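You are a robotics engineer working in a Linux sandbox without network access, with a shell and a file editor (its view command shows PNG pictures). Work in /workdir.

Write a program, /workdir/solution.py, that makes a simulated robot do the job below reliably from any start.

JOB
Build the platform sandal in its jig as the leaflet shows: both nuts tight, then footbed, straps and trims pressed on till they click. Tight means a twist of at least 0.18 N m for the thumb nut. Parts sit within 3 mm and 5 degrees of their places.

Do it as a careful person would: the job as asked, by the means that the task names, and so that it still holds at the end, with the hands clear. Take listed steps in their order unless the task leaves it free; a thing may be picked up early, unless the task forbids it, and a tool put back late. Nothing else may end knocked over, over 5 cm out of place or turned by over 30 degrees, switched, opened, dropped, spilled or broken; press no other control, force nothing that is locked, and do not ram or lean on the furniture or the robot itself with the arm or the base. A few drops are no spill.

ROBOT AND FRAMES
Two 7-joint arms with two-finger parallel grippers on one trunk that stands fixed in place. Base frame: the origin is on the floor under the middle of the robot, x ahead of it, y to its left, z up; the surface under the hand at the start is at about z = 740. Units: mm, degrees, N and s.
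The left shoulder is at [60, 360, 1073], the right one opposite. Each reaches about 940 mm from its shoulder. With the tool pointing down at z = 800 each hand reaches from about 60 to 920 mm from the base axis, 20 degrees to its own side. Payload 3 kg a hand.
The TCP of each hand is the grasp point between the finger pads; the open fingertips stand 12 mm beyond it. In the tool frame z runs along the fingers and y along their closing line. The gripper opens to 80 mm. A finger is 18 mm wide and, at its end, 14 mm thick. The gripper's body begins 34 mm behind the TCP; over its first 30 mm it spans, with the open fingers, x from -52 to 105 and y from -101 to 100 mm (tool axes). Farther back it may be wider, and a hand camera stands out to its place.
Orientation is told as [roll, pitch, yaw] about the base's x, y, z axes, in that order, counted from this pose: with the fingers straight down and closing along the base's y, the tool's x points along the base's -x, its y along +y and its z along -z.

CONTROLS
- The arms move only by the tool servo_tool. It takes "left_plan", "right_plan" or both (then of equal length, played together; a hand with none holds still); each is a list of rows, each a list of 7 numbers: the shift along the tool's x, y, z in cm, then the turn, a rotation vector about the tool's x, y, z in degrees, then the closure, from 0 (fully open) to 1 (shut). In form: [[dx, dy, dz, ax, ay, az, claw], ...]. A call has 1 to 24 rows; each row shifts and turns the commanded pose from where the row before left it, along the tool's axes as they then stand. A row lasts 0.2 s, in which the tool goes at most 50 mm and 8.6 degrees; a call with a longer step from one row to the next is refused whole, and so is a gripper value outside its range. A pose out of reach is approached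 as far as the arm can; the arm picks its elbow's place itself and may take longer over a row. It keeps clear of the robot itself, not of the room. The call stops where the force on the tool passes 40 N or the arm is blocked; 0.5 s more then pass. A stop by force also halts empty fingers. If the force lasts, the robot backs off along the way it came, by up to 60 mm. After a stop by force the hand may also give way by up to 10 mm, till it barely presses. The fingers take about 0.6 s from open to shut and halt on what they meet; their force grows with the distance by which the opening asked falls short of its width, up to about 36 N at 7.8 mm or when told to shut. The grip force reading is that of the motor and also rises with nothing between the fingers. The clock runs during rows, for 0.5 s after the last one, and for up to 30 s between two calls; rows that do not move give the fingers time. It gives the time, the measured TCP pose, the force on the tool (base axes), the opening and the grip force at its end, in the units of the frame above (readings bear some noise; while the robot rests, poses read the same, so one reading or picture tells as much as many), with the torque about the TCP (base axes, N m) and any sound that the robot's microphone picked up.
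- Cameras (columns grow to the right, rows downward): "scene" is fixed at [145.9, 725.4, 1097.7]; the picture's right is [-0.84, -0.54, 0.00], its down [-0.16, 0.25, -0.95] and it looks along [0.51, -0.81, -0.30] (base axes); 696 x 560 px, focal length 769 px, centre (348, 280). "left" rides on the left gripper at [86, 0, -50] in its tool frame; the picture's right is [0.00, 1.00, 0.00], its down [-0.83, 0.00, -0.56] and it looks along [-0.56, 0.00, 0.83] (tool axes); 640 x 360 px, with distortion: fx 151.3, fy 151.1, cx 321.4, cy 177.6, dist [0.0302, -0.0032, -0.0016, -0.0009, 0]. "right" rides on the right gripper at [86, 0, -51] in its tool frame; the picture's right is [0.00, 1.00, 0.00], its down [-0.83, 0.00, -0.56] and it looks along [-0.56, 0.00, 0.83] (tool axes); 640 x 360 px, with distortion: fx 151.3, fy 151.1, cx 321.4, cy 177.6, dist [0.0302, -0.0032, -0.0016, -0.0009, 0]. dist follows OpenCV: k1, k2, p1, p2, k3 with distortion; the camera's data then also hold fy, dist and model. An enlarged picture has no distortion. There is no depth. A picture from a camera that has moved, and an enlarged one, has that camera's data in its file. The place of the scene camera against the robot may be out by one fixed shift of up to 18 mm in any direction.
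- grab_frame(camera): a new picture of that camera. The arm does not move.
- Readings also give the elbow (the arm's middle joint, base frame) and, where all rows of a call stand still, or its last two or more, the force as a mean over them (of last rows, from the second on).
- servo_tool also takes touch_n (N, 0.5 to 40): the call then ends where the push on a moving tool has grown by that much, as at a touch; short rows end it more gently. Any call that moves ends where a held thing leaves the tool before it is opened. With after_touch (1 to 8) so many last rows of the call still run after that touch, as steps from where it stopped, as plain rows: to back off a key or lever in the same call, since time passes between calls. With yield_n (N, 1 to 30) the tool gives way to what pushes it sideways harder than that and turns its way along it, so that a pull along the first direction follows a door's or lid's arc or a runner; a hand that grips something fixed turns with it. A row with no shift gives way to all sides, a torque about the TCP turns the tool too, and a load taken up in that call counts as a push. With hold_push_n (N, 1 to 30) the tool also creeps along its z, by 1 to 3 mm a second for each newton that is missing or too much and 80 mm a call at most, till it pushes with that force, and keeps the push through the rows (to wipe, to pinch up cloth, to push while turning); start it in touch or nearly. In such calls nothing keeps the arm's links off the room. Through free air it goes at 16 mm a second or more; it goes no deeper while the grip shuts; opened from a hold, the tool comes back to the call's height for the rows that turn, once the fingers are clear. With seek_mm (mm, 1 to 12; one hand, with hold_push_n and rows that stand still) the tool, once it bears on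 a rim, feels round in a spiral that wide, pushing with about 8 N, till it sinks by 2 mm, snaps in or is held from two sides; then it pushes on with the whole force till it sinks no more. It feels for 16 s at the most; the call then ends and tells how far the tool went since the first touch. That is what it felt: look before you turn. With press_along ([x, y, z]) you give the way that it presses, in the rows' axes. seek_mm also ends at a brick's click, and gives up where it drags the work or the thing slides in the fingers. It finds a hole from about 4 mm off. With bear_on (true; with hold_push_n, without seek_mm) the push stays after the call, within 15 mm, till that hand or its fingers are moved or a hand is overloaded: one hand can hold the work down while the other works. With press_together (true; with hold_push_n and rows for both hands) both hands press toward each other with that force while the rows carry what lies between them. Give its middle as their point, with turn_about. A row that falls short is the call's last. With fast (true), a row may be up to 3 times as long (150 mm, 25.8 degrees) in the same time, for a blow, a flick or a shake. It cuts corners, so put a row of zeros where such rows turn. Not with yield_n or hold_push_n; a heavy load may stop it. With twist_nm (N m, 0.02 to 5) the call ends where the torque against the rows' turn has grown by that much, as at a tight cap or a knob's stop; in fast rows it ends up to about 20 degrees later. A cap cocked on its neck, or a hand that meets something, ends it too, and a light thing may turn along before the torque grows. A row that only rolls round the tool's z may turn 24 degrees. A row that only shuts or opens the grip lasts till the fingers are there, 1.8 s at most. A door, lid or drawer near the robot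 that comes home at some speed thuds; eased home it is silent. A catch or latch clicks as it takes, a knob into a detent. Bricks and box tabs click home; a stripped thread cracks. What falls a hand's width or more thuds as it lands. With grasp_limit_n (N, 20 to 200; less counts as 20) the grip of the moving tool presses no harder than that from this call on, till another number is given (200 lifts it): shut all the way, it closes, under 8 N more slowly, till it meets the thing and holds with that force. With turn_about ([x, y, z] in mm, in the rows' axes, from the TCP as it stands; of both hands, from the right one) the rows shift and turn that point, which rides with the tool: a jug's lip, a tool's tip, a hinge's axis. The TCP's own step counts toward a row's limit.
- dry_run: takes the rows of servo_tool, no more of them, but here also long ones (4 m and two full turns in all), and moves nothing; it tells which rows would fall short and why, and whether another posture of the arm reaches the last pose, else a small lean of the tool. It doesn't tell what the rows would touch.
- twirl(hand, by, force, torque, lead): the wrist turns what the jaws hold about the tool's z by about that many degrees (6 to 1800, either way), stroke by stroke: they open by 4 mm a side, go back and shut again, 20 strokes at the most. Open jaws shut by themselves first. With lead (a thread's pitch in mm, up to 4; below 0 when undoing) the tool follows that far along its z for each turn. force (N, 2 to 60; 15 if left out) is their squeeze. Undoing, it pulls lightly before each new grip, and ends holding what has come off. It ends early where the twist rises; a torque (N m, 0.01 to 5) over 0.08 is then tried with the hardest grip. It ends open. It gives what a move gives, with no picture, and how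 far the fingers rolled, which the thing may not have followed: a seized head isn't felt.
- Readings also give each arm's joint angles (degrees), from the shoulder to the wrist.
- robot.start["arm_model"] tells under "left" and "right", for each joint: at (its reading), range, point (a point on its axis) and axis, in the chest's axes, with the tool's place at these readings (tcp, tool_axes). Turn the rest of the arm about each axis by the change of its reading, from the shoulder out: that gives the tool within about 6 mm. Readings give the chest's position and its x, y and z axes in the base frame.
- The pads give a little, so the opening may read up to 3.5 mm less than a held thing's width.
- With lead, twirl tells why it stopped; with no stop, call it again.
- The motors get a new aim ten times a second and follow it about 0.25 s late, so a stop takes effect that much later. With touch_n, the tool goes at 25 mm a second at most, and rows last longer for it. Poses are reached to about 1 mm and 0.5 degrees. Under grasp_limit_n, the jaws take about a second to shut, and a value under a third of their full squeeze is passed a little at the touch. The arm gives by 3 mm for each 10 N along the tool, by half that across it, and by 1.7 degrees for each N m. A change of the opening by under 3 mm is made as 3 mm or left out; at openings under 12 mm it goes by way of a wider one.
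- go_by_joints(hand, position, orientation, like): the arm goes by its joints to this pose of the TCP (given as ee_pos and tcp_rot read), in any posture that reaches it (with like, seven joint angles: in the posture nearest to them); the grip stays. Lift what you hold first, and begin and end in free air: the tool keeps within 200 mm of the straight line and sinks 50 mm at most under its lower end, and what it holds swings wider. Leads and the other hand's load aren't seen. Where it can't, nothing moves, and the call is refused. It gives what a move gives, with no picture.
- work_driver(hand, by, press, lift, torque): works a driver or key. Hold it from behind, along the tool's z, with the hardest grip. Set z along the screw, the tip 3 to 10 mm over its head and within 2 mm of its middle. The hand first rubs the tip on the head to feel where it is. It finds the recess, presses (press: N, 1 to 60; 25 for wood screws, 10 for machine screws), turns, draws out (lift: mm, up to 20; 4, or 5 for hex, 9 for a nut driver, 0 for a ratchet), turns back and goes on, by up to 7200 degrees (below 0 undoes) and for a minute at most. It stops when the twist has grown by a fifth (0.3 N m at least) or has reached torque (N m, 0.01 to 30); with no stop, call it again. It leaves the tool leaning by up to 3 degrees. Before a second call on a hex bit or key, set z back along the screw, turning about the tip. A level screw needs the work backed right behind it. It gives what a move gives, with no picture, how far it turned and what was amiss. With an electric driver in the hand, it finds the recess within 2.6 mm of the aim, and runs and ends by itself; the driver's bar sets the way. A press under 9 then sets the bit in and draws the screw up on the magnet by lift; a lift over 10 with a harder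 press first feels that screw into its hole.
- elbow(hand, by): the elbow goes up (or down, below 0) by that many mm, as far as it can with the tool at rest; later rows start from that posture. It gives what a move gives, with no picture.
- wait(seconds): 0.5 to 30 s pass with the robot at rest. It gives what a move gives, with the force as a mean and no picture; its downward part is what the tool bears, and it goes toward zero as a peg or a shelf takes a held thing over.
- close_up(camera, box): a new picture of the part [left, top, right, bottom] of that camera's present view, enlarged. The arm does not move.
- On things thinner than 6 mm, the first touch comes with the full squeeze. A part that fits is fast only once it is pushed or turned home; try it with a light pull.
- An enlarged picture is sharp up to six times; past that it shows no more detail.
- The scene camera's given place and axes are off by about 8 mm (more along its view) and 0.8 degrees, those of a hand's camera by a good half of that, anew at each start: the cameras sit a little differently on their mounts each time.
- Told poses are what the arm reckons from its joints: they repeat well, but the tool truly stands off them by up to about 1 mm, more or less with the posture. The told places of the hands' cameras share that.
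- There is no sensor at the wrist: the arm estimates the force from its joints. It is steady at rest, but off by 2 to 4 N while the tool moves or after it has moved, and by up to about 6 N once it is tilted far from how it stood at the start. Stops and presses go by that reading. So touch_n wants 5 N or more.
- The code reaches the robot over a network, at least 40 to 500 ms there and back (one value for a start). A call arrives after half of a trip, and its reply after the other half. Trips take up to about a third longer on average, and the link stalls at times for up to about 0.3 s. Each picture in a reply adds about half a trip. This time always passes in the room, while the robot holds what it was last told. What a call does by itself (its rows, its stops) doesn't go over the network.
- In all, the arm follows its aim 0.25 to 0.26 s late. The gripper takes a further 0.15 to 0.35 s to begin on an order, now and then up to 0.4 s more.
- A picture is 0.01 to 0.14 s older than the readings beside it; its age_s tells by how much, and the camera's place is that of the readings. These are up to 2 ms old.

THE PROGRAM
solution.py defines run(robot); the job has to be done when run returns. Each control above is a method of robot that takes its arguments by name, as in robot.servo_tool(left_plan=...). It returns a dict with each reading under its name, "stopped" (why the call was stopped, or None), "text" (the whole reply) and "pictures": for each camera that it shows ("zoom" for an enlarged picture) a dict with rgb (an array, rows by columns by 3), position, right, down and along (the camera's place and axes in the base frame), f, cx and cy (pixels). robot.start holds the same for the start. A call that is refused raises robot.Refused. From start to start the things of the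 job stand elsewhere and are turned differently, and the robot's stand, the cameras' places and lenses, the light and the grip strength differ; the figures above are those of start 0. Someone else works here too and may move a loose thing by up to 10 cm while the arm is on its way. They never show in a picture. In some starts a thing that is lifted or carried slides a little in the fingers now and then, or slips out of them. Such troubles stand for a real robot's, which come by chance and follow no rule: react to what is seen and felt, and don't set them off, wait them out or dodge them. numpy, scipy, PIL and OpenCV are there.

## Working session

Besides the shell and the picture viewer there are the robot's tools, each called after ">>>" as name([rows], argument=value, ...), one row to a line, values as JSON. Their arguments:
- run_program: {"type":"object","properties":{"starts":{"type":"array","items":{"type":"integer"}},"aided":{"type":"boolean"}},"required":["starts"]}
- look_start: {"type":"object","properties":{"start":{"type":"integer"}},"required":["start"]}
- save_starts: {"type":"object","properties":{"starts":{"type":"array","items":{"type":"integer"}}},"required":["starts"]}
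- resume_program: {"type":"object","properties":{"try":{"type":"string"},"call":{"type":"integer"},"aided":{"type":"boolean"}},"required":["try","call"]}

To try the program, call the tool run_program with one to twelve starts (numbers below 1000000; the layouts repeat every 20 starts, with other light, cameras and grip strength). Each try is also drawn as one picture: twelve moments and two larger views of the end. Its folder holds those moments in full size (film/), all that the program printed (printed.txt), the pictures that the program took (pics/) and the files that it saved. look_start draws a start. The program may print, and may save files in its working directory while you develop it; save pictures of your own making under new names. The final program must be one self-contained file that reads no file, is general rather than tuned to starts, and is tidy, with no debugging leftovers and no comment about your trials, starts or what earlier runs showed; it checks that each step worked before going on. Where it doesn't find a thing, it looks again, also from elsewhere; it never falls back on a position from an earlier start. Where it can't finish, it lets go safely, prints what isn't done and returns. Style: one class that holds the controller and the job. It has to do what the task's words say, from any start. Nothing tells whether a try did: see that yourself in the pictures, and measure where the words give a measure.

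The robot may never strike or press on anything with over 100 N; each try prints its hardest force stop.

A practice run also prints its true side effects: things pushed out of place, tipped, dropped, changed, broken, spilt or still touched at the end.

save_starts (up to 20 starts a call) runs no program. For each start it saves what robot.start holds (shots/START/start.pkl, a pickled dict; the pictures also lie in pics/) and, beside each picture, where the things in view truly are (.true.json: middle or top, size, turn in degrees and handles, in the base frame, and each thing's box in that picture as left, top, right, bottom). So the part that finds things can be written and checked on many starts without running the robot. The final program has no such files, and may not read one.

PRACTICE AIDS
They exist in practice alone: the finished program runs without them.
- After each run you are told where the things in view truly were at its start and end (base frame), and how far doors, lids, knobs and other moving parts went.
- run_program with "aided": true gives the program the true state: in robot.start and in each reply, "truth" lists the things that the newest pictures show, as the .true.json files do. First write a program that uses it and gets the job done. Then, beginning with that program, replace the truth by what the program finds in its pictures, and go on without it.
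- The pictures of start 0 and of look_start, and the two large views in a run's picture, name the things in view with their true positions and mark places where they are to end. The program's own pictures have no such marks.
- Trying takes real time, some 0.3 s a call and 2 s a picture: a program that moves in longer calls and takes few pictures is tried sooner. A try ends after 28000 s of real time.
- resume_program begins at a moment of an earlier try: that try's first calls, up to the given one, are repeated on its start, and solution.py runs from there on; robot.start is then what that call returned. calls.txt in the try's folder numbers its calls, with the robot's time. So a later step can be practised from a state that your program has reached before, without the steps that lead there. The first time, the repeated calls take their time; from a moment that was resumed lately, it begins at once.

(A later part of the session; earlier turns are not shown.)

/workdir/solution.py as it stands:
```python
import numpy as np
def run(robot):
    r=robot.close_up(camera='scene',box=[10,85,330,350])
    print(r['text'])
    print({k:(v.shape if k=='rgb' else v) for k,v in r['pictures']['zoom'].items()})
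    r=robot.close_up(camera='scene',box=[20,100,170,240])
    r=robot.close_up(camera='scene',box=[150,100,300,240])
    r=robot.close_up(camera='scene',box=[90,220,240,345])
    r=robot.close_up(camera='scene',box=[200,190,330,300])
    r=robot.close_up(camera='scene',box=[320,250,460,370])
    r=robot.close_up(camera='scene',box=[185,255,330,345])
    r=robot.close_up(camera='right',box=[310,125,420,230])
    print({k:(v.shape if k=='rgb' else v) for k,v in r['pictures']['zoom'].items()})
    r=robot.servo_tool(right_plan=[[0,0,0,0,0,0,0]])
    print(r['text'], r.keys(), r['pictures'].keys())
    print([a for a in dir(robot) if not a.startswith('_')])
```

>>> run_program(starts=[0])

```text
start 0: the program ran to its end; ended at 4 s after 9 calls; force stops 0; side effects: none; picture: runs/003_start0/film.png
truly, at the start (base frame, mm): platform layer middle [655.0, 210.0, 756.0], turned 0.0 degrees; platform layer middle [655.0, -260.0, 756.0], turned 0.0 degrees; platform layer middle [655.0, -370.0, 756.0], turned 0.0 degrees; platform layer middle [655.0, 100.0, 756.0], turned 0.0 degrees; platform layer middle [655.0, 320.0, 756.0], turned 0.0 degrees; thumb nut middle [690.0, 10.0, 755.0], turned 90.0 degrees; thumb nut middle [690.0, -170.0, 755.0], turned 90.0 degrees; sandal footbed middle [655.0, -480.0, 758.0], turned 0.0 degrees; toe strap middle [796.0, -20.0, 763.0], turned -24.0 degrees; instep strap middle [773.0, -100.0, 763.0], turned -179.0 degrees; daisy trim middle [690.0, -52.0, 758.0], turned 90.0 degrees; strap button middle [646.0, -154.0, 757.0], turned 84.0 degrees; sandal outsole middle [580.0, -80.0, 789.0], turned -90.0 degrees; sandal project board middle [655.0, -80.0, 748.0], turned -90.0 degrees; napkin middle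 [640.0, 511.0, 756.0], its own corners [[776.0, 510.0, 741.0], [677.0, 470.0, 742.0], [550.0, 572.0, 741.0], [656.0, 633.0, 741.0]], 31% lying open
truly, at the end (base frame, mm): platform layer middle [655.0, 210.0, 756.0], turned 0.0 degrees; platform layer middle [655.0, -260.0, 756.0], turned 0.0 degrees; platform layer middle [655.0, -370.0, 756.0], turned 0.0 degrees; platform layer middle [655.0, 100.0, 756.0], turned 0.0 degrees; platform layer middle [655.0, 320.0, 756.0], turned 0.0 degrees; thumb nut middle [690.0, 10.0, 755.0], turned 90.0 degrees; thumb nut middle [690.0, -170.0, 755.0], turned 90.0 degrees; sandal footbed middle [655.0, -480.0, 758.0], turned 0.0 degrees; toe strap middle [796.0, -20.0, 763.0], turned -24.0 degrees; instep strap middle [773.0, -100.0, 763.0], turned -179.0 degrees; daisy trim middle [690.0, -52.0, 758.0], turned 90.0 degrees; strap button middle [646.0, -154.0, 757.0], turned 84.0 degrees; sandal outsole middle [580.0, -80.0, 789.0], turned -90.0 degrees; sandal project board middle [655.0, -80.0, 748.0], turned -90.0 degrees; napkin middle [640.0, 511.0, 756.0], its own corners [[776.0, 510.0, 741.0], [677.0, 470.0, 742.0], [550.0, 572.0, 741.0], [656.0, 633.0, 741.0]], 31% lying open
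2.11 times; it has an f, cx and cy of its own
{'position': array([ 145.9,  725.4, 1097.7]), 'right': array([-0.8438, -0.5366,  0.    ]), 'down': array([-0.1597,  0.2511, -0.9547]), 'along': array([ 0.5123, -0.8056, -0.2976]), 'f': 1625.7, 'cx': 724.2, 'cy': 412.1, 'age_s': 0.018, 'rgb': (560, 696, 3)}
{'position': array([ 405.8, -192.5, 1113.7]), 'right': array([-0.0028,  1.    , -0.001 ]), 'down': array([0.8268, 0.0029, 0.5626]), 'along': array([ 5.626e-01,  8.000e-04, -8.268e-01]), 'f': 517.9, 'cx': 172.5, 'cy': 179.1, 'age_s': 0.028, 'rgb': (358, 640, 3)}
clock: 4.3
left_ee_pos: [499.9, 228.7, 1055.4]
left_tcp_rot: [0.0, 0.0, 0.0]
left_ft_force: [0.2, -0.1, 0.1]
left_mean force: [0.15, -0.15, 0.12]
left_ft_torque: [0.05, 0.02, 0.01]
left_grip_width: 80.2
left_gripper_force: 0.0
left_joint angles: [8.5, -14.2, 7.8, 136.6, 2.2, 57.5, 14.9]
left_elbow: [60.1, 348.9, 1399.0]
right_ee_pos: [491.9, -192.2, 1063.7]
right_tcp_rot: [-0.1, 0.0, 0.2]
right_ft_force: [0.1, 0.0, -0.1]
right_mean force: [0.06, 0.02, -0.07]
right_ft_torque: [0.0, 0.01, -0.01]
right_grip_width: 80.2
right_gripper_force: 0.0
right_joint angles: [13.0, -14.0, 7.9, 135.1, 2.2, 58.9, 19.3]
right_elbow: [60.0, -348.0, 1398.8]
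right joints allow a turn about the tool's z of: [100.0, -230.0]
chest position: [0.2, 0.1, 1073.1]
chest axes: [[1.0, 0.0, 0.0], [0.0, 1.0, 0.0], [0.0, 0.0, 1.0]] dict_keys(['stopped', 'text', 'clock', 'left_ee_pos', 'left_tcp_rot', 'left_ft_force', 'left_mean force', 'left_ft_torque', 'left_grip_width', 'left_gripper_force', 'left_joint angles', 'left_elbow', 'right_ee_pos', 'right_tcp_rot', 'right_ft_force', 'right_mean force', 'right_ft_torque', 'right_grip_width', 'right_gripper_force', 'right_joint angles', 'right_elbow', "right joints allow a turn about the tool's z of", 'chest position', 'chest axes', 'pictures']) dict_keys([])
['Refused', 'start']
```

```bash
cd /workdir; ls runs/003_start0 runs/003_start0/pics; cat runs/003_start0/calls.txt; cat > mont.py <<'E'
import sys
from PIL import Image
def mont(files,out,cols=2,scale=1):
    ims=[Image.open(f).convert('RGB') if isinstance(f,str) else Image.fromarray(f) for f in files]
    if scale!=1: ims=[i.resize((int(i.width*scale),int(i.height*scale)),Image.LANCZOS) for i in ims]
    w=max(i.width for i in ims);h=max(i.height for i in ims)
    rows=(len(ims)+cols-1)//cols
    W=Image.new('RGB',(w*cols,h*rows))
    for j,im in enumerate(ims): W.paste(im,((j%cols)*w,(j//cols)*h))
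    W.save(out)
if __name__=='__main__':
    mont(sys.argv[4:],sys.argv[1],int(sys.argv[2]),float(sys.argv[3]))
E
python3 mont.py pics/a.png 3 1 $(ls runs/003_start0/pics/*zoom*.png | sed -n 2,7p)
```

```text
runs/003_start0:
calls.txt
film
film.png
pics
printed.txt
solution.py

runs/003_start0/pics:
000_left.json
000_left.png
000_right.json
000_right.png
000_scene.json
000_scene.png
001_zoom.json
001_zoom.png
002_zoom.json
002_zoom.png
003_zoom.json
003_zoom.png
004_zoom.json
004_zoom.png
005_zoom.json
005_zoom.png
006_zoom.json
006_zoom.png
007_zoom.json
007_zoom.png
008_zoom.json
008_zoom.png
1 0.2 s close_up
2 0.6 s close_up
3 1.0 s close_up
4 1.5 s close_up
5 1.9 s close_up
6 2.3 s close_up
7 2.7 s close_up
8 3.2 s close_up
9 4.3 s servo_tool
```

View /workdir/pics/a.png

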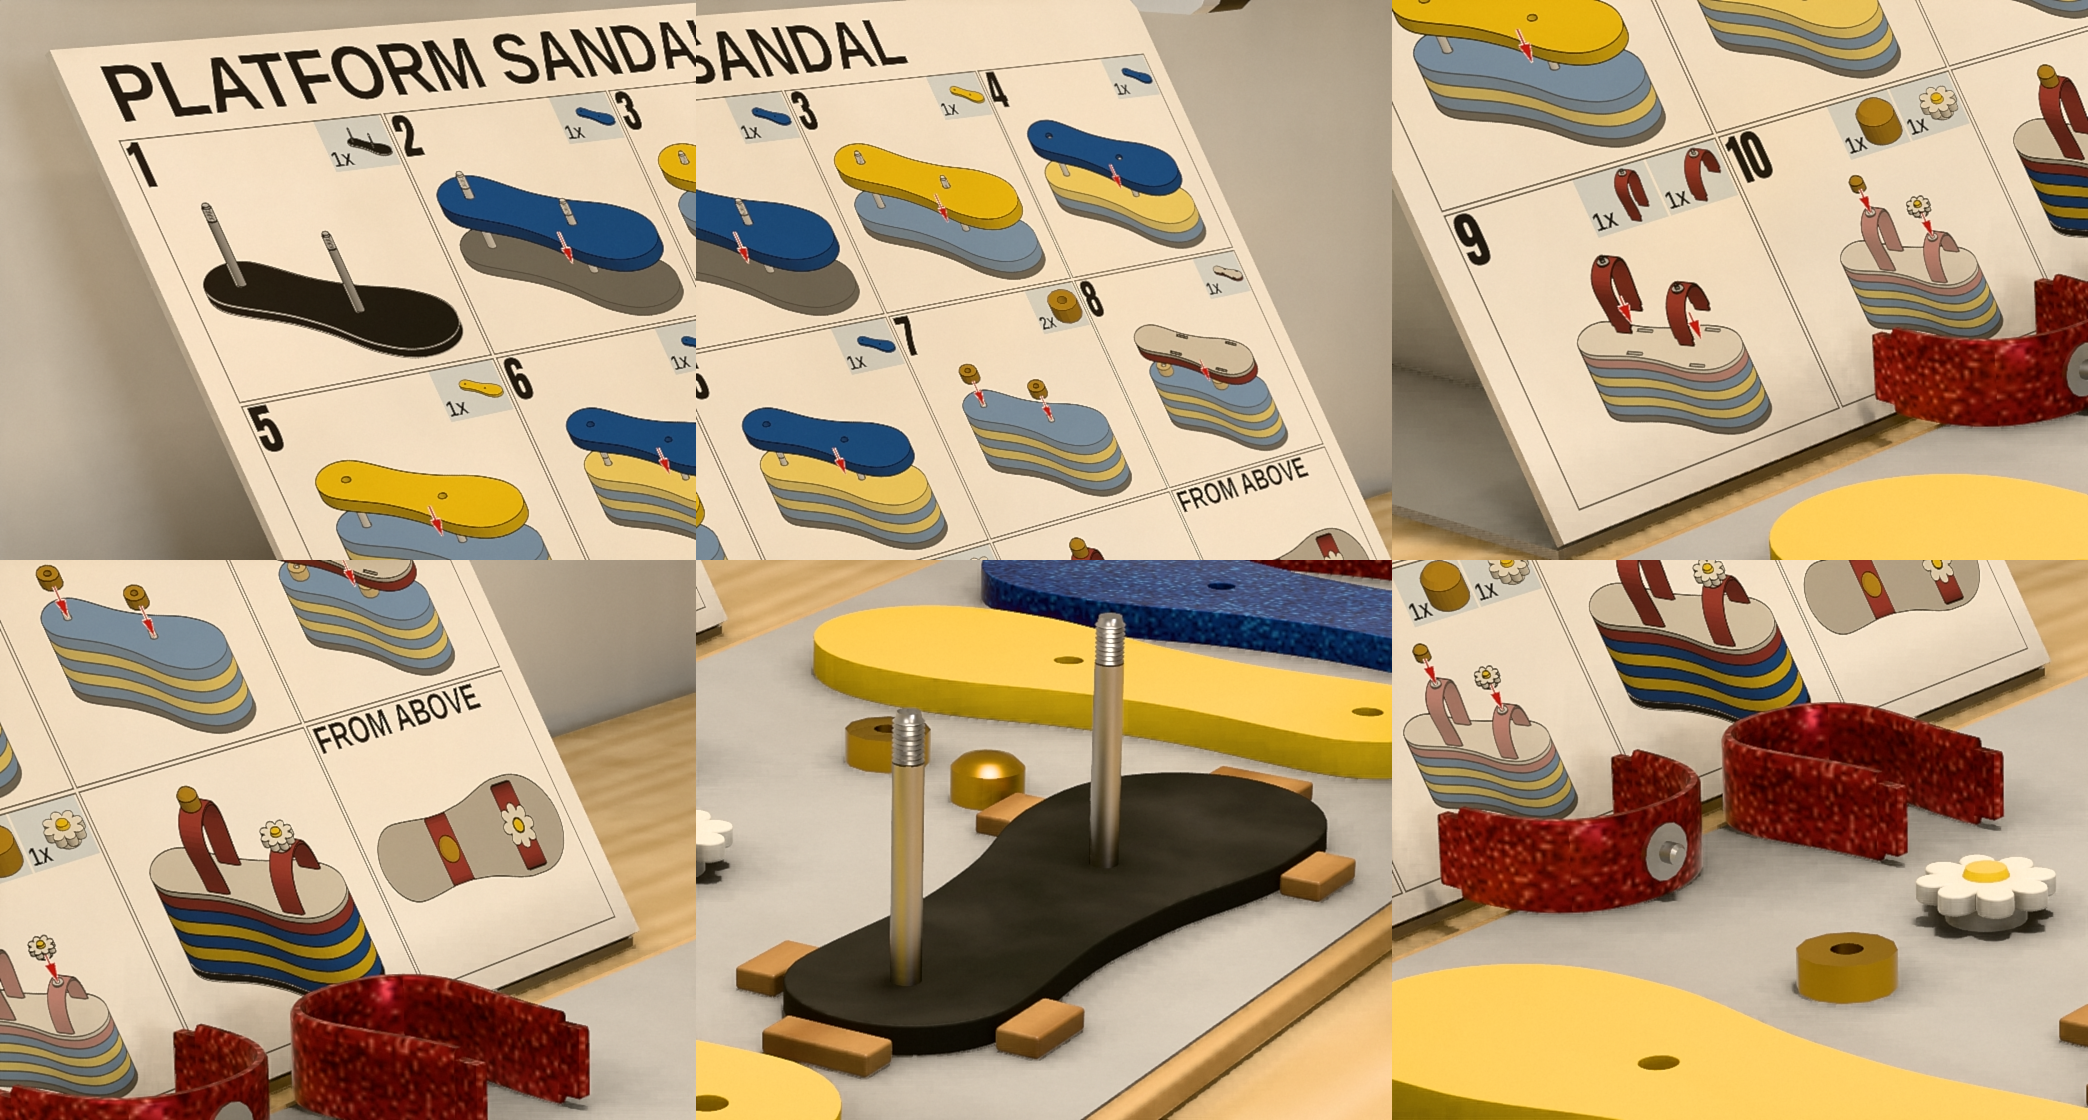

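View /workdir/runs/003_start0/film.png

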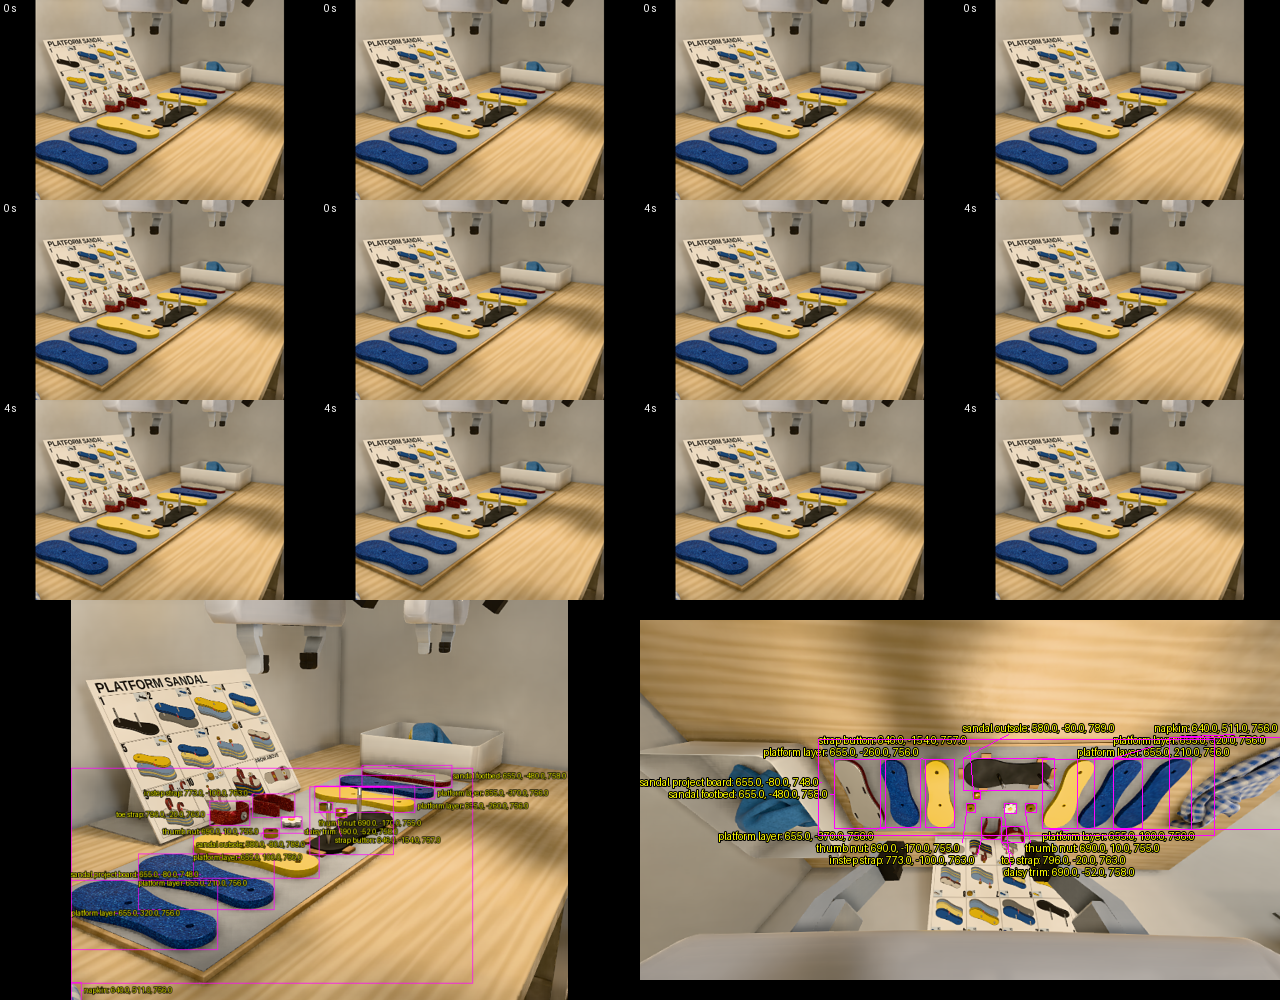

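```bash
cd /workdir; mkdir -p dev; cat > dev/base0.py <<'E'
import numpy as np, cv2, pickle, time
from scipy.spatial.transform import Rotation as Rot
DOWN=np.diag([-1.,1.,-1.])
def rv(v): return Rot.from_rotvec(np.radians(v)).as_matrix()
def ori(yaw,tx=0,ty=0): return rv([tx,ty,0])@rv([0,0,yaw])@DOWN
class B:
    def __init__(s,robot):
        s.r=robot; s.st=robot.start; s.grip={'left':0,'right':0}; s.shots=[]
        s.yaw={h:np.array([s.st[h+'_tcp_rot'][2],0,0.]) for h in s.grip}
    def call(s,n,**k):
        r=getattr(s.r,n)(**k)
        if 'left_ee_pos' in r: s.st=r
        return r
    def p(s,h): return np.array(s.st[h+'_ee_pos'])
    def R(s,h): return Rot.from_euler('xyz',s.st[h+'_tcp_rot'],degrees=True).as_matrix()@DOWN
    def rows(s,h,p,o,step=40,turn=8):
        p0=s.p(h);R0=s.R(h);o0=s.yaw[h];o=np.array(o,float);p=np.array(p,float)
        n=int(max(1,np.ceil(np.linalg.norm(p-p0)/step),np.ceil(np.linalg.norm(o-o0)/turn)))
        out=[];pp,RR=p0,R0
        for i in range(1,n+1):
            q=p0+(p-p0)*i/n;Q=ori(*(o0+(o-o0)*i/n))
            out.append([*(RR.T@(q-pp)/10),*np.degrees(Rot.from_matrix(RR.T@Q).as_rotvec()),s.grip[h]])
            pp,RR=q,Q
        return [[float(x) for x in r] for r in out]
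    def move(s,h,p,o=None,step=40,turn=7.5,**k):
        if o is None:o=s.yaw[h]
        rows=s.rows(h,p,o,step,turn)
        for i in range(0,len(rows),24):
            r=s.call('servo_tool',**{h+'_plan':rows[i:i+24]},**k)
            if r['stopped']: print('STOP',r['stopped']);break
        s.yaw[h]=np.array(o,float)
        return r
    def setgrip(s,h,c,**k):
        s.grip[h]=c
        return s.call('servo_tool',**{h+'_plan':[[0,0,0,0,0,0,c]]},**k)
    def keep(s,h,pic,r,tag):
        s.shots.append(dict(pic,hand=h,p=s.p(h),R=s.R(h),q=s.st[h+'_joint angles'],w=s.st[h+'_grip_width'],tag=tag,truth=r.get('truth')))
        return s.shots[-1]
    def frame(s,h,tag=''):
        r=s.call('grab_frame',camera=h); return s.keep(h,r['pictures'][h],r,tag)
    def zoom(s,h,P,size,tag=''):
        R=s.R(h);c=s.p(h)+R@[86,0,-50]
        A=np.array([[0,1,0],[-.8268,0,-.5625],[-.5625,0,.8268]])@R.T
        v=A@(np.array(P)-c);c0=s.r.start['pictures'][h]
        uv=cv2.projectPoints(v[None],np.zeros(3),np.zeros(3),np.array([[c0['f'],0,c0['cx']],[0,c0['fy'],c0['cy']],[0,0,1]]),c0['dist'])[0].ravel()
        hw=max(size/2/v[2]*c0['f'],30)
        box=[max(0,uv[0]-hw*16/9),max(0,uv[1]-hw),min(640,uv[0]+hw*16/9),min(360,uv[1]+hw)]
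        r=s.call('close_up',camera=h,box=[int(round(b)) for b in box]); return s.keep(h,r['pictures']['zoom'],r,tag)
    def show(s,h,tag=''):
        st=s.st
        print(tag,'t',st['clock'],'p',st[h+'_ee_pos'],'r',st[h+'_tcp_rot'],'F',st[h+'_ft_force'],'T',st[h+'_ft_torque'],'w',st[h+'_grip_width'],st[h+'_gripper_force'],'stop',st['stopped'],[ (k,v) for k,v in st.items() if not k.startswith(('left','right','chest','clock','text','pictures','stopped','truth','arm_model'))])
    def save(s): pickle.dump(s.shots,open('shots.pkl','wb'))
E
cat dev/base0.py - > solution.py <<'E'
def run(robot):
    b=B(robot);h='right';t0=time.time()
    print(robot.start.get('truth'))
    print(b.call('dry_run',right_plan=[[-20,0,10,0,0,0,0],[-20,0,10,0,0,0,0],[-10,0,0,0,0,0,0]]))
    print(b.call('dry_run',right_plan=[[-10,0,10,0,0,170,0]])['text'])
    b.move(h,[600,-260,880],[0,0,0]);b.show(h)
    b.frame(h,'layer');b.zoom(h,[655,-260,762],180,'layer')
    b.move(h,[655+0,-260,900],[90,0,0]);b.show(h)
    b.zoom(h,[655,-260,762],150,'layer')
    b.move(h,[655,-260,900],[180,0,0]);b.show(h)
    b.zoom(h,[655,-260,762],180,'layer')
    b.move(h,[655,-450,900],[90,0,0]);b.show(h)
    b.zoom(h,[655,-480,766],140,'foot')
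    b.zoom(h,[610,-480,766],70,'foot')
    b.zoom(h,[710,-480,766],70,'foot')
    b.move(h,[655,-400,900],[90,0,0]);b.show(h)
    b.zoom(h,[655,-480,766],140,'foot')
    b.move(h,[600,-80,920],[0,0,0]);b.show(h)
    b.frame(h,'jig');b.zoom(h,[580,-80,790],160,'jig')
    b.move(h,[740,-100,860],[0,0,0]);b.show(h)
    b.zoom(h,[773,-100,763],110,'instep');b.zoom(h,[796,-20,763],110,'toe')
    b.zoom(h,[690,-170,755],50,'nut');b.zoom(h,[690,-52,755],50,'daisy');b.zoom(h,[646,-154,755],50,'button')
    b.move(h,[760,-20,860],[0,0,25*0]);b.show(h)
    b.zoom(h,[773,-100,763],110,'instep');b.zoom(h,[796,-20,763],110,'toe')
    b.zoom(h,b.p(h),120,'fingers')
    b.setgrip(h,0.7);b.show(h)
    b.zoom(h,b.p(h),60,'fingers')
    print(b.st['text'])
    b.save();print(time.time()-t0)
E
```

```text
(no output)
```

>>> run_program(starts=[0], aided=true)

```text
start 0: the program ran to its end; ended at 29 s after 30 calls; force stops 0; side effects: none; picture: runs/004_start0/film.png
truly, at the start (base frame, mm): platform layer middle [655.0, 210.0, 756.0], turned 0.0 degrees; platform layer middle [655.0, -260.0, 756.0], turned 0.0 degrees; platform layer middle [655.0, -370.0, 756.0], turned 0.0 degrees; platform layer middle [655.0, 100.0, 756.0], turned 0.0 degrees; platform layer middle [655.0, 320.0, 756.0], turned 0.0 degrees; thumb nut middle [690.0, 10.0, 755.0], turned 90.0 degrees; thumb nut middle [690.0, -170.0, 755.0], turned 90.0 degrees; sandal footbed middle [655.0, -480.0, 758.0], turned 0.0 degrees; toe strap middle [796.0, -20.0, 763.0], turned -24.0 degrees; instep strap middle [773.0, -100.0, 763.0], turned -179.0 degrees; daisy trim middle [690.0, -52.0, 758.0], turned 90.0 degrees; strap button middle [646.0, -154.0, 757.0], turned 84.0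 degrees; sandal outsole middle [580.0, -80.0, 789.0], turned -90.0 degrees; sandal project board middle [655.0, -80.0, 748.0], turned -90.0 degrees; napkin middle [640.0, 511.0, 756.0], its own corners [[776.0, 510.0, 741.0], [677.0, 470.0, 742.0], [550.0, 572.0, 741.0], [656.0, 633.0, 741.0]], 31% lying open
truly, at the end (base frame, mm): platform layer middle [655.0, 210.0, 756.0], turned 0.0 degrees; platform layer middle [655.0, -260.0, 756.0], turned 0.0 degrees; platform layer middle [655.0, -370.0, 756.0], turned 0.0 degrees; platform layer middle [655.0, 100.0, 756.0], turned 0.0 degrees; platform layer middle [655.0, 320.0, 756.0], turned 0.0 degrees; thumb nut middle [690.0, 10.0, 755.0], turned 90.0 degrees; thumb nut middle [690.0, -170.0, 755.0], turned 90.0 degrees; sandal footbed middle [655.0, -480.0, 758.0], turned 0.0 degrees; toe strap middle [796.0, -20.0, 763.0], turned -24.0 degrees; instep strap middle [773.0, -100.0, 763.0], turned -179.0 degrees; daisy trim middle [690.0, -52.0, 758.0], turned 90.0 degrees; strap button middle [646.0, -154.0, 757.0], turned 84.0 degrees; sandal project board middle [655.0, -80.0, 748.0], turned -90.0 degrees; sandal leaflet middle [925.0, -80.0, 873.0], turned -90.0 degrees; sandal outsole middle [580.0, -80.0, 789.0], turned -90.0 degrees; napkin middle [640.0, 511.0, 756.0], its own corners [[776.0, 510.0, 741.0], [677.0, 470.0, 742.0], [550.0, 572.0, 741.0], [656.0, 633.0, 741.0]], 31% lying open
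entre': [655.0, -80.0, 748.0], 'size': [900.0, 300.0, 16.0], 'yaw': -90.0, 'tilt': 0, 'foot_top_z': [740.0, 756.0]}, {'name': 'napkin', 'centre': [640.0, 511.0, 756.0], 'corners': [[495.0, 549.0, 746.0], [652.0, 445.0, 741.0], [776.0, 510.0, 741.0], [656.0, 633.0, 741.0]], 'top_z': 797.0, 'own_corners': [[776.0, 510.0, 741.0], [677.0, 470.0, 742.0], [550.0, 572.0, 741.0], [656.0, 633.0, 741.0]], 'lies_open': 0.31}], 'pictures': {}}
right hand would fall short: row 1 (row 1: joint 2, 7 at its end (1 is at the shoulder); short by 18.0 mm and 22.0 degrees; another posture of the arm reaches the last pose)
 t 2.5 p [599.7, -259.7, 881.1] r [0.0, 0.2, 0.2] F [0.8, -0.1, 1.2] T [-0.01, 0.22, -0.05] w 80.2 0.0 stop None []
 t 6.5 p [655.2, -261.2, 899.4] r [0.0, -0.2, 89.8] F [-0.2, -0.5, 0.6] T [-0.09, -0.04, 0.03] w 80.2 0.1 stop None []
 t 10.1 p [654.5, -259.7, 899.5] r [0.2, 0.0, -180.0] F [0.9, 0.4, 0.3] T [-0.07, 0.09, 0.11] w 80.2 0.2 stop None []
 t 14.0 p [655.1, -449.6, 899.7] r [-0.1, 0.1, 90.0] F [0.4, -0.5, -0.3] T [-0.03, 0.1, 0.02] w 80.2 0.1 stop None []
 t 16.5 p [654.6, -399.8, 900.1] r [-0.1, 0.1, 90.0] F [0.1, -0.9, -2.0] T [0.02, 0.01, 0.11] w 80.2 0.2 stop None []
 t 20.1 p [600.6, -80.7, 921.4] r [0.0, 0.2, -0.3] F [1.6, 0.4, -0.7] T [-0.13, 0.3, 0.06] w 80.2 0.1 stop None []
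 t 22.5 p [740.4, -98.3, 861.4] r [0.2, 0.2, 0.2] F [0.1, 0.0, 1.4] T [-0.08, -0.04, 0.01] w 80.2 0.1 stop None []
 t 26.0 p [759.7, -20.0, 860.1] r [-0.3, -0.3, 0.0] F [1.0, -1.2, -0.2] T [0.1, 0.09, -0.08] w 80.2 0.1 stop None []
 t 28.9 p [759.4, -20.0, 859.3] r [-0.2, -0.3, 0.1] F [1.2, -0.9, -0.3] T [0.13, 0.16, -0.02] w 23.6 0.0 stop None []
clock: 28.9
left_ee_pos: [500.0, 228.6, 1055.3]
left_tcp_rot: [0.0, 0.0, 0.0]
left_ft_force: [-1.6, -1.4, -0.5]
left_mean force: [-1.47, -1.47, -0.42]
left_ft_torque: [0.15, -0.23, 0.03]
left_grip_width: 80.2
left_gripper_force: 0.0
left_joint angles: [8.5, -14.2, 7.8, 136.6, 2.2, 57.5, 14.9]
left_elbow: [60.1, 348.9, 1399.0]
right_ee_pos: [759.4, -20.0, 859.3]
right_tcp_rot: [-0.2, -0.3, 0.1]
right_ft_force: [1.2, -0.9, -0.3]
right_mean force: [1.19, -0.95, -0.3]
right_ft_torque: [0.13, 0.16, -0.02]
right_grip_width: 23.6
right_gripper_force: 0.0
right_joint angles: [22.1, 57.8, 6.5, 60.3, -6.6, 62.1, 28.6]
right_elbow: [345.1, -234.2, 1172.0]
right joints allow a turn about the tool's z of: [100.0, -250.0]
chest position: [0.2, 0.1, 1073.1]
chest axes: [[1.0, 0.0, 0.0], [0.0, 1.0, 0.0], [0.0, 0.0, 1.0]]
35.287954330444336
```

```bash
cd /workdir; d=$(ls -d runs/* | tail -1); ls $d; cut -c1-900 $d/printed.txt | head -40
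```

```text
calls.txt
film
film.png
pics
printed.txt
shots.pkl
solution.py
[{'name': 'platform layer', 'centre': [655.0, 210.0, 756.0], 'size': [224.0, 82.0, 12.0], 'yaw': 0.0, 'tilt': 0, 'foot_top_z': [750.0, 762.0]}, {'name': 'platform layer', 'centre': [655.0, -260.0, 756.0], 'size': [224.0, 82.0, 12.0], 'yaw': 0.0, 'tilt': 0, 'foot_top_z': [750.0, 762.0]}, {'name': 'platform layer', 'centre': [655.0, -370.0, 756.0], 'size': [224.0, 82.0, 12.0], 'yaw': 0.0, 'tilt': 0, 'foot_top_z': [750.0, 762.0]}, {'name': 'platform layer', 'centre': [655.0, 100.0, 756.0], 'size': [224.0, 82.0, 12.0], 'yaw': 0.0, 'tilt': 0, 'foot_top_z': [750.0, 762.0]}, {'name': 'platform layer', 'centre': [655.0, 320.0, 756.0], 'size': [224.0, 82.0, 12.0], 'yaw': 0.0, 'tilt': 0, 'foot_top_z': [750.0, 762.0]}, {'name': 'thumb nut', 'centre': [690.0, 10.0, 755.0], 'size': [26.0, 26.0, 10.0], 'yaw': 90.0, 'tilt': 0, 'foot_top_z': [750.0, 760.0]}, {'name': 'thumb nut', 'centre': [690.0, -170.
{'stopped': None, 'text': 'right hand would fall short: row 2, 3 (row 2: the arm is stretched; short by 47.0 mm and 0.0 degrees; no clear posture reaches the last pose from here)', 'right hand would fall short': 'row 2, 3 (row 2: the arm is stretched; short by 47.0 mm and 0.0 degrees; no clear posture reaches the last pose from here)', 'truth': [{'name': 'platform layer', 'centre': [655.0, 210.0, 756.0], 'size': [224.0, 82.0, 12.0], 'yaw': 0.0, 'tilt': 0, 'foot_top_z': [750.0, 762.0]}, {'name': 'platform layer', 'centre': [655.0, -260.0, 756.0], 'size': [224.0, 82.0, 12.0], 'yaw': 0.0, 'tilt': 0, 'foot_top_z': [750.0, 762.0]}, {'name': 'platform layer', 'centre': [655.0, -370.0, 756.0], 'size': [224.0, 82.0, 12.0], 'yaw': 0.0, 'tilt': 0, 'foot_top_z': [750.0, 762.0]}, {'name': 'platform layer', 'centre': [655.0,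 100.0, 756.0], 'size': [224.0, 82.0, 12.0], 'yaw': 0.0, 'tilt': 0, 'foot_top
right hand would fall short: row 1 (row 1: joint 2, 7 at its end (1 is at the shoulder); short by 18.0 mm and 22.0 degrees; another posture of the arm reaches the last pose)
 t 2.5 p [599.7, -259.7, 881.1] r [0.0, 0.2, 0.2] F [0.8, -0.1, 1.2] T [-0.01, 0.22, -0.05] w 80.2 0.0 stop None []
 t 6.5 p [655.2, -261.2, 899.4] r [0.0, -0.2, 89.8] F [-0.2, -0.5, 0.6] T [-0.09, -0.04, 0.03] w 80.2 0.1 stop None []
 t 10.1 p [654.5, -259.7, 899.5] r [0.2, 0.0, -180.0] F [0.9, 0.4, 0.3] T [-0.07, 0.09, 0.11] w 80.2 0.2 stop None []
 t 14.0 p [655.1, -449.6, 899.7] r [-0.1, 0.1, 90.0] F [0.4, -0.5, -0.3] T [-0.03, 0.1, 0.02] w 80.2 0.1 stop None []
 t 16.5 p [654.6, -399.8, 900.1] r [-0.1, 0.1, 90.0] F [0.1, -0.9, -2.0] T [0.02, 0.01, 0.11] w 80.2 0.2 stop None []
 t 20.1 p [600.6, -80.7, 921.4] r [0.0, 0.2, -0.3] F [1.6, 0.4, -0.7] T [-0.13, 0.3, 0.06] w 80.2 0.1 stop None []
 t 22.5 p [740.4, -98.3, 861.4] r [0.2, 0.2, 0.2] F [0.1, 0.0, 1.4] T [-0.08, -0.04, 0.01] w 80.2 0.1 stop None []
 t 26.0 p [759.7, -20.0, 860.1] r [-0.3, -0.3, 0.0] F [1.0, -1.2, -0.2] T [0.1, 0.09, -0.08] w 80.2 0.1 stop None []
 t 28.9 p [759.4, -20.0, 859.3] r [-0.2, -0.3, 0.1] F [1.2, -0.9, -0.3] T [0.13, 0.16, -0.02] w 23.6 0.0 stop None []
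clock: 28.9
left_ee_pos: [500.0, 228.6, 1055.3]
left_tcp_rot: [0.0, 0.0, 0.0]
left_ft_force: [-1.6, -1.4, -0.5]
left_mean force: [-1.47, -1.47, -0.42]
left_ft_torque: [0.15, -0.23, 0.03]
left_grip_width: 80.2
left_gripper_force: 0.0
left_joint angles: [8.5, -14.2, 7.8, 136.6, 2.2, 57.5, 14.9]
left_elbow: [60.1, 348.9, 1399.0]
right_ee_pos: [759.4, -20.0, 859.3]
right_tcp_rot: [-0.2, -0.3, 0.1]
right_ft_force: [1.2, -0.9, -0.3]
right_mean force: [1.19, -0.95, -0.3]
right_ft_torque: [0.13, 0.16, -0.02]
right_grip_width: 23.6
right_gripper_force: 0.0
right_joint angles: [22.1, 57.8, 6.5, 60.3, -6.6, 62.1, 28.6]
right_elbow: [345.1, -234.2, 1172.0]
right joints allow a turn about the tool's z of: [100.0, -250.0]
chest position: [0.2, 0.1, 1073.1]
chest axes: [[1.0, 0.0, 0.0], [0.0, 1.0, 0.0], [0.0, 0.0, 1.0]]
35.287954330444336
```

```bash
cd /workdir; python3 -c "
import pickle
from mont import mont
S=pickle.load(open('runs/004_start0/shots.pkl','rb'))
print([(s['tag'],round(s['f'])) for s in S])
mont([s['rgb'] for s in S[:9]],'pics/a.png',3)
mont([s['rgb'] for s in S[9:]],'pics/b.png',3)
"
```

```text
[('layer', 151), ('layer', 439), ('layer', 492), ('layer', 408), ('foot', 474), ('foot', 911), ('foot', 909), ('foot', 408), ('jig', 151), ('jig', 422), ('instep', 624), ('toe', 662), ('nut', 908), ('daisy', 913), ('button', 913), ('instep', 584), ('toe', 617), ('fingers', 275), ('fingers', 544)]
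```

View /workdir/pics/a.png

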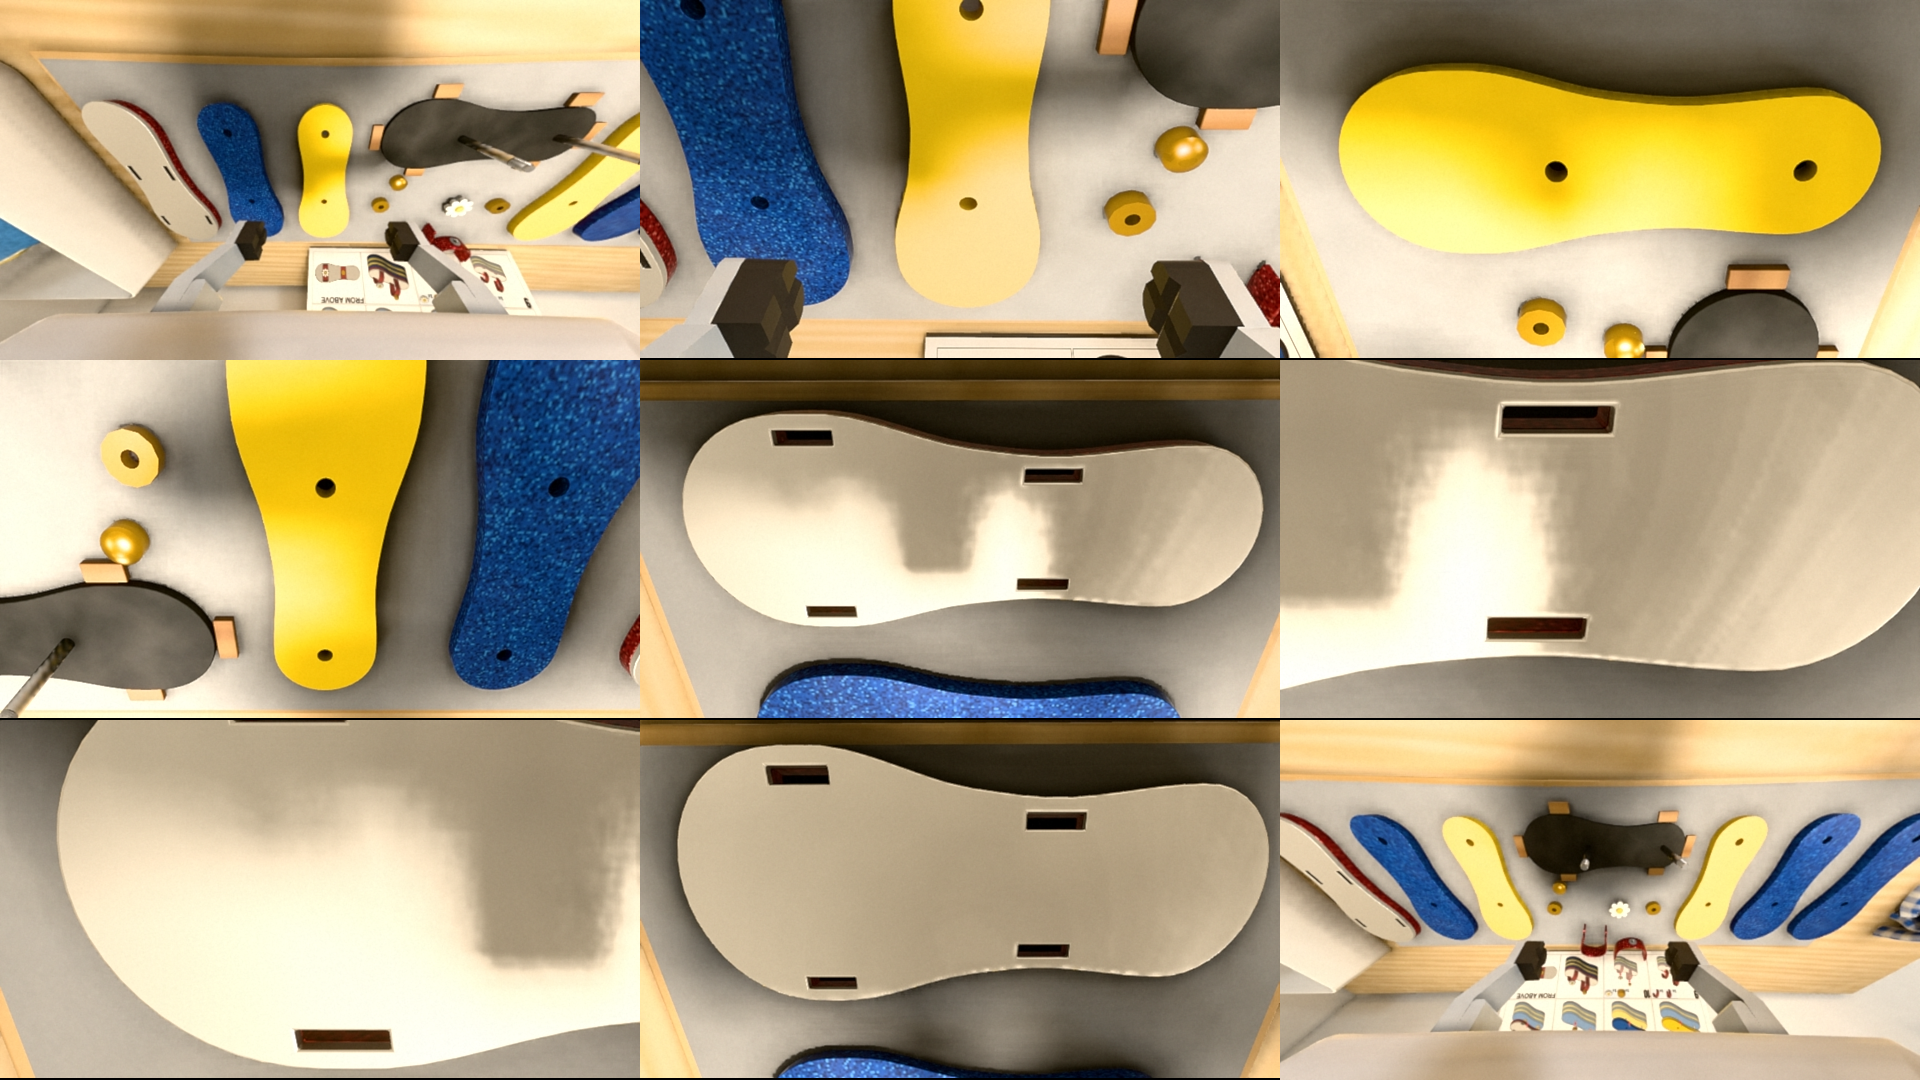

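View /workdir/pics/b.png

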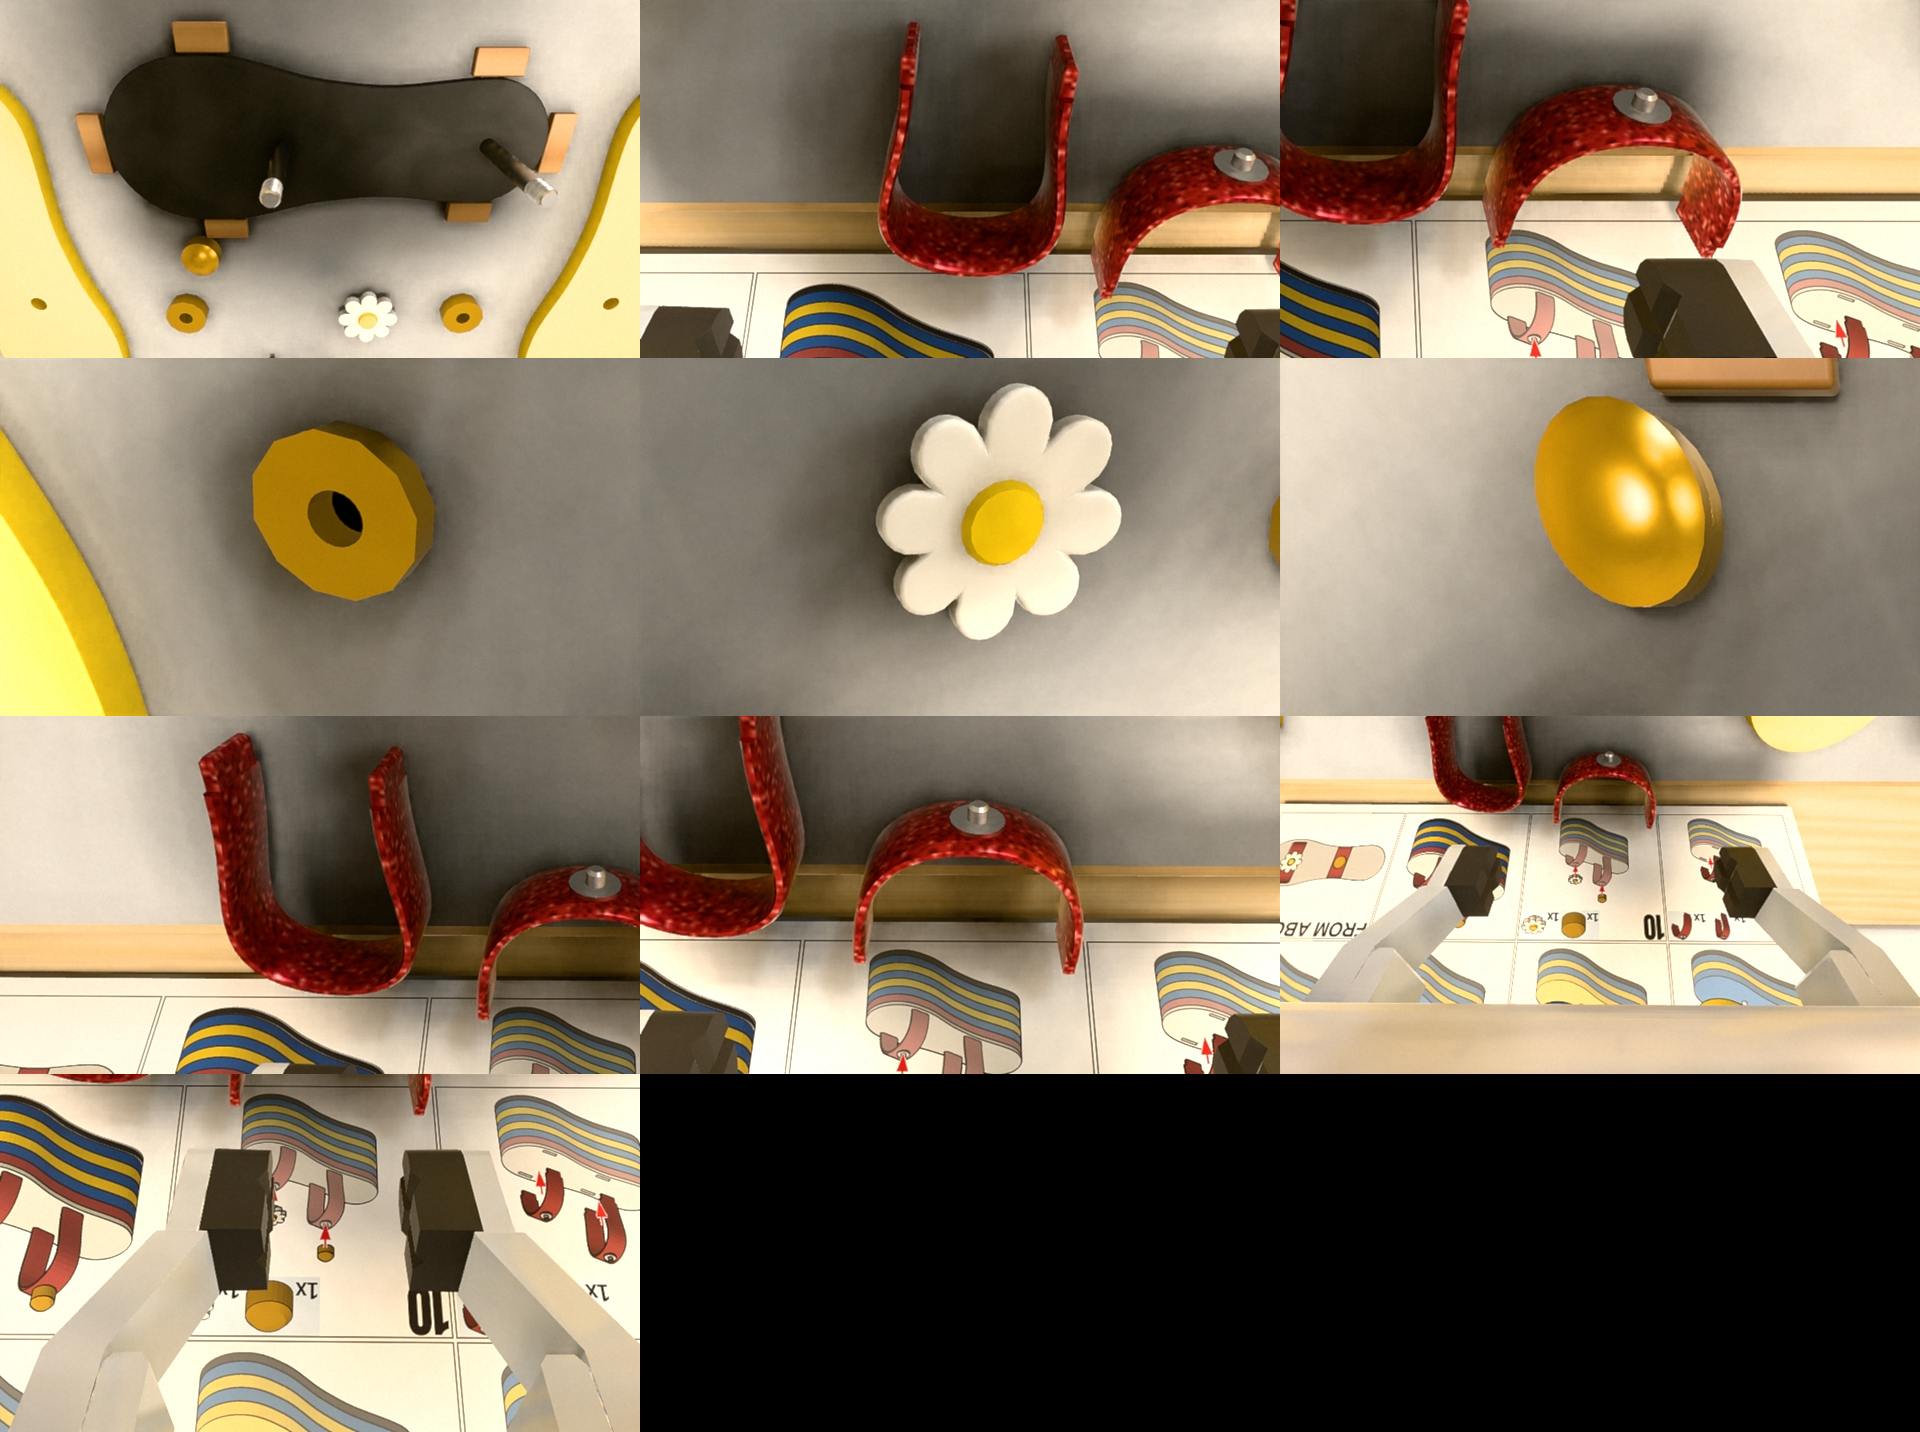

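```bash
cd /workdir; cat dev/base0.py - > solution.py <<'E'
def run(robot):
    b=B(robot);t0=time.time()
    T={}
    for t in robot.start['truth']: T.setdefault(t['name'],[]).append(t)
    o=np.array(T['sandal outsole'][0]['centre']);o[2]=0
    for h,sg in (('right',-1),('left',1)):
        L=o+[75,180*sg,762]
        for yaw,tx,ty,dx,dy,z in [(0,0,0,-30,0,930),(0,0,0,30,0,880),(0,0,0,30,60,930),(0,0,20,40,0,900),(0,20,0,0,0,900),(0,-20,0,0,0,900),(45,0,0,-30,0,900),(90,0,0,-30,-30,900),(90,0,0,-30,30,860),(90,20,0,-30,0,900),(90,-20,0,-30,0,900),(135,0,0,-30,0,900),(180,0,0,-50,0,920),(180,0,-20,-70,0,900),(90,0,0,-30,0,900)]:
            b.move(h,[L[0]+dx,L[1]+dy*-sg,z],[yaw*-sg,tx,ty])
            b.call('wait',seconds=0.5)
            b.zoom(h,L+[-30,0,0],190 if yaw%180==0 else 160,'cal')
        b.move(h,[L[0]-30,L[1],900],[0,0,0])
        for c in (0.3,0.6,1,0):
            b.setgrip(h,c);b.call('wait',seconds=0.5)
            b.zoom(h,b.p(h),[60,70][c==0],'pads')
        if h=='right':
            for yaw,P in ((0,o+[40,0,900]),(90,o+[0,-20,900]),(180,o+[-40,0,900]),(90,o+[0,60,880]),(0,o+[0,30,880])):
                b.move(h,P,[yaw,0,0]);b.call('wait',seconds=0.5)
                b.zoom(h,o+[0,0,790],170,'jig')
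                b.zoom(h,o+[0,85,820],50,'stud');b.zoom(h,o+[0,-20,820],50,'stud')
            for yaw,P in ((0,o+[130,-60,900]),(0,o+[130,60,900]),(0,o+[170,0,880]),(60,o+[150,0,900]),(-60,o+[150,0,900])):
                b.move(h,P,[yaw,0,0]);b.call('wait',seconds=0.5)
                for n in ('toe strap','instep strap'): b.zoom(h,T[n][0]['centre'],110,n)
        b.move(h,[450,300*sg,1000],[0,0,0])
    b.save();print(time.time()-t0)
E
```

```text
(no output)
```

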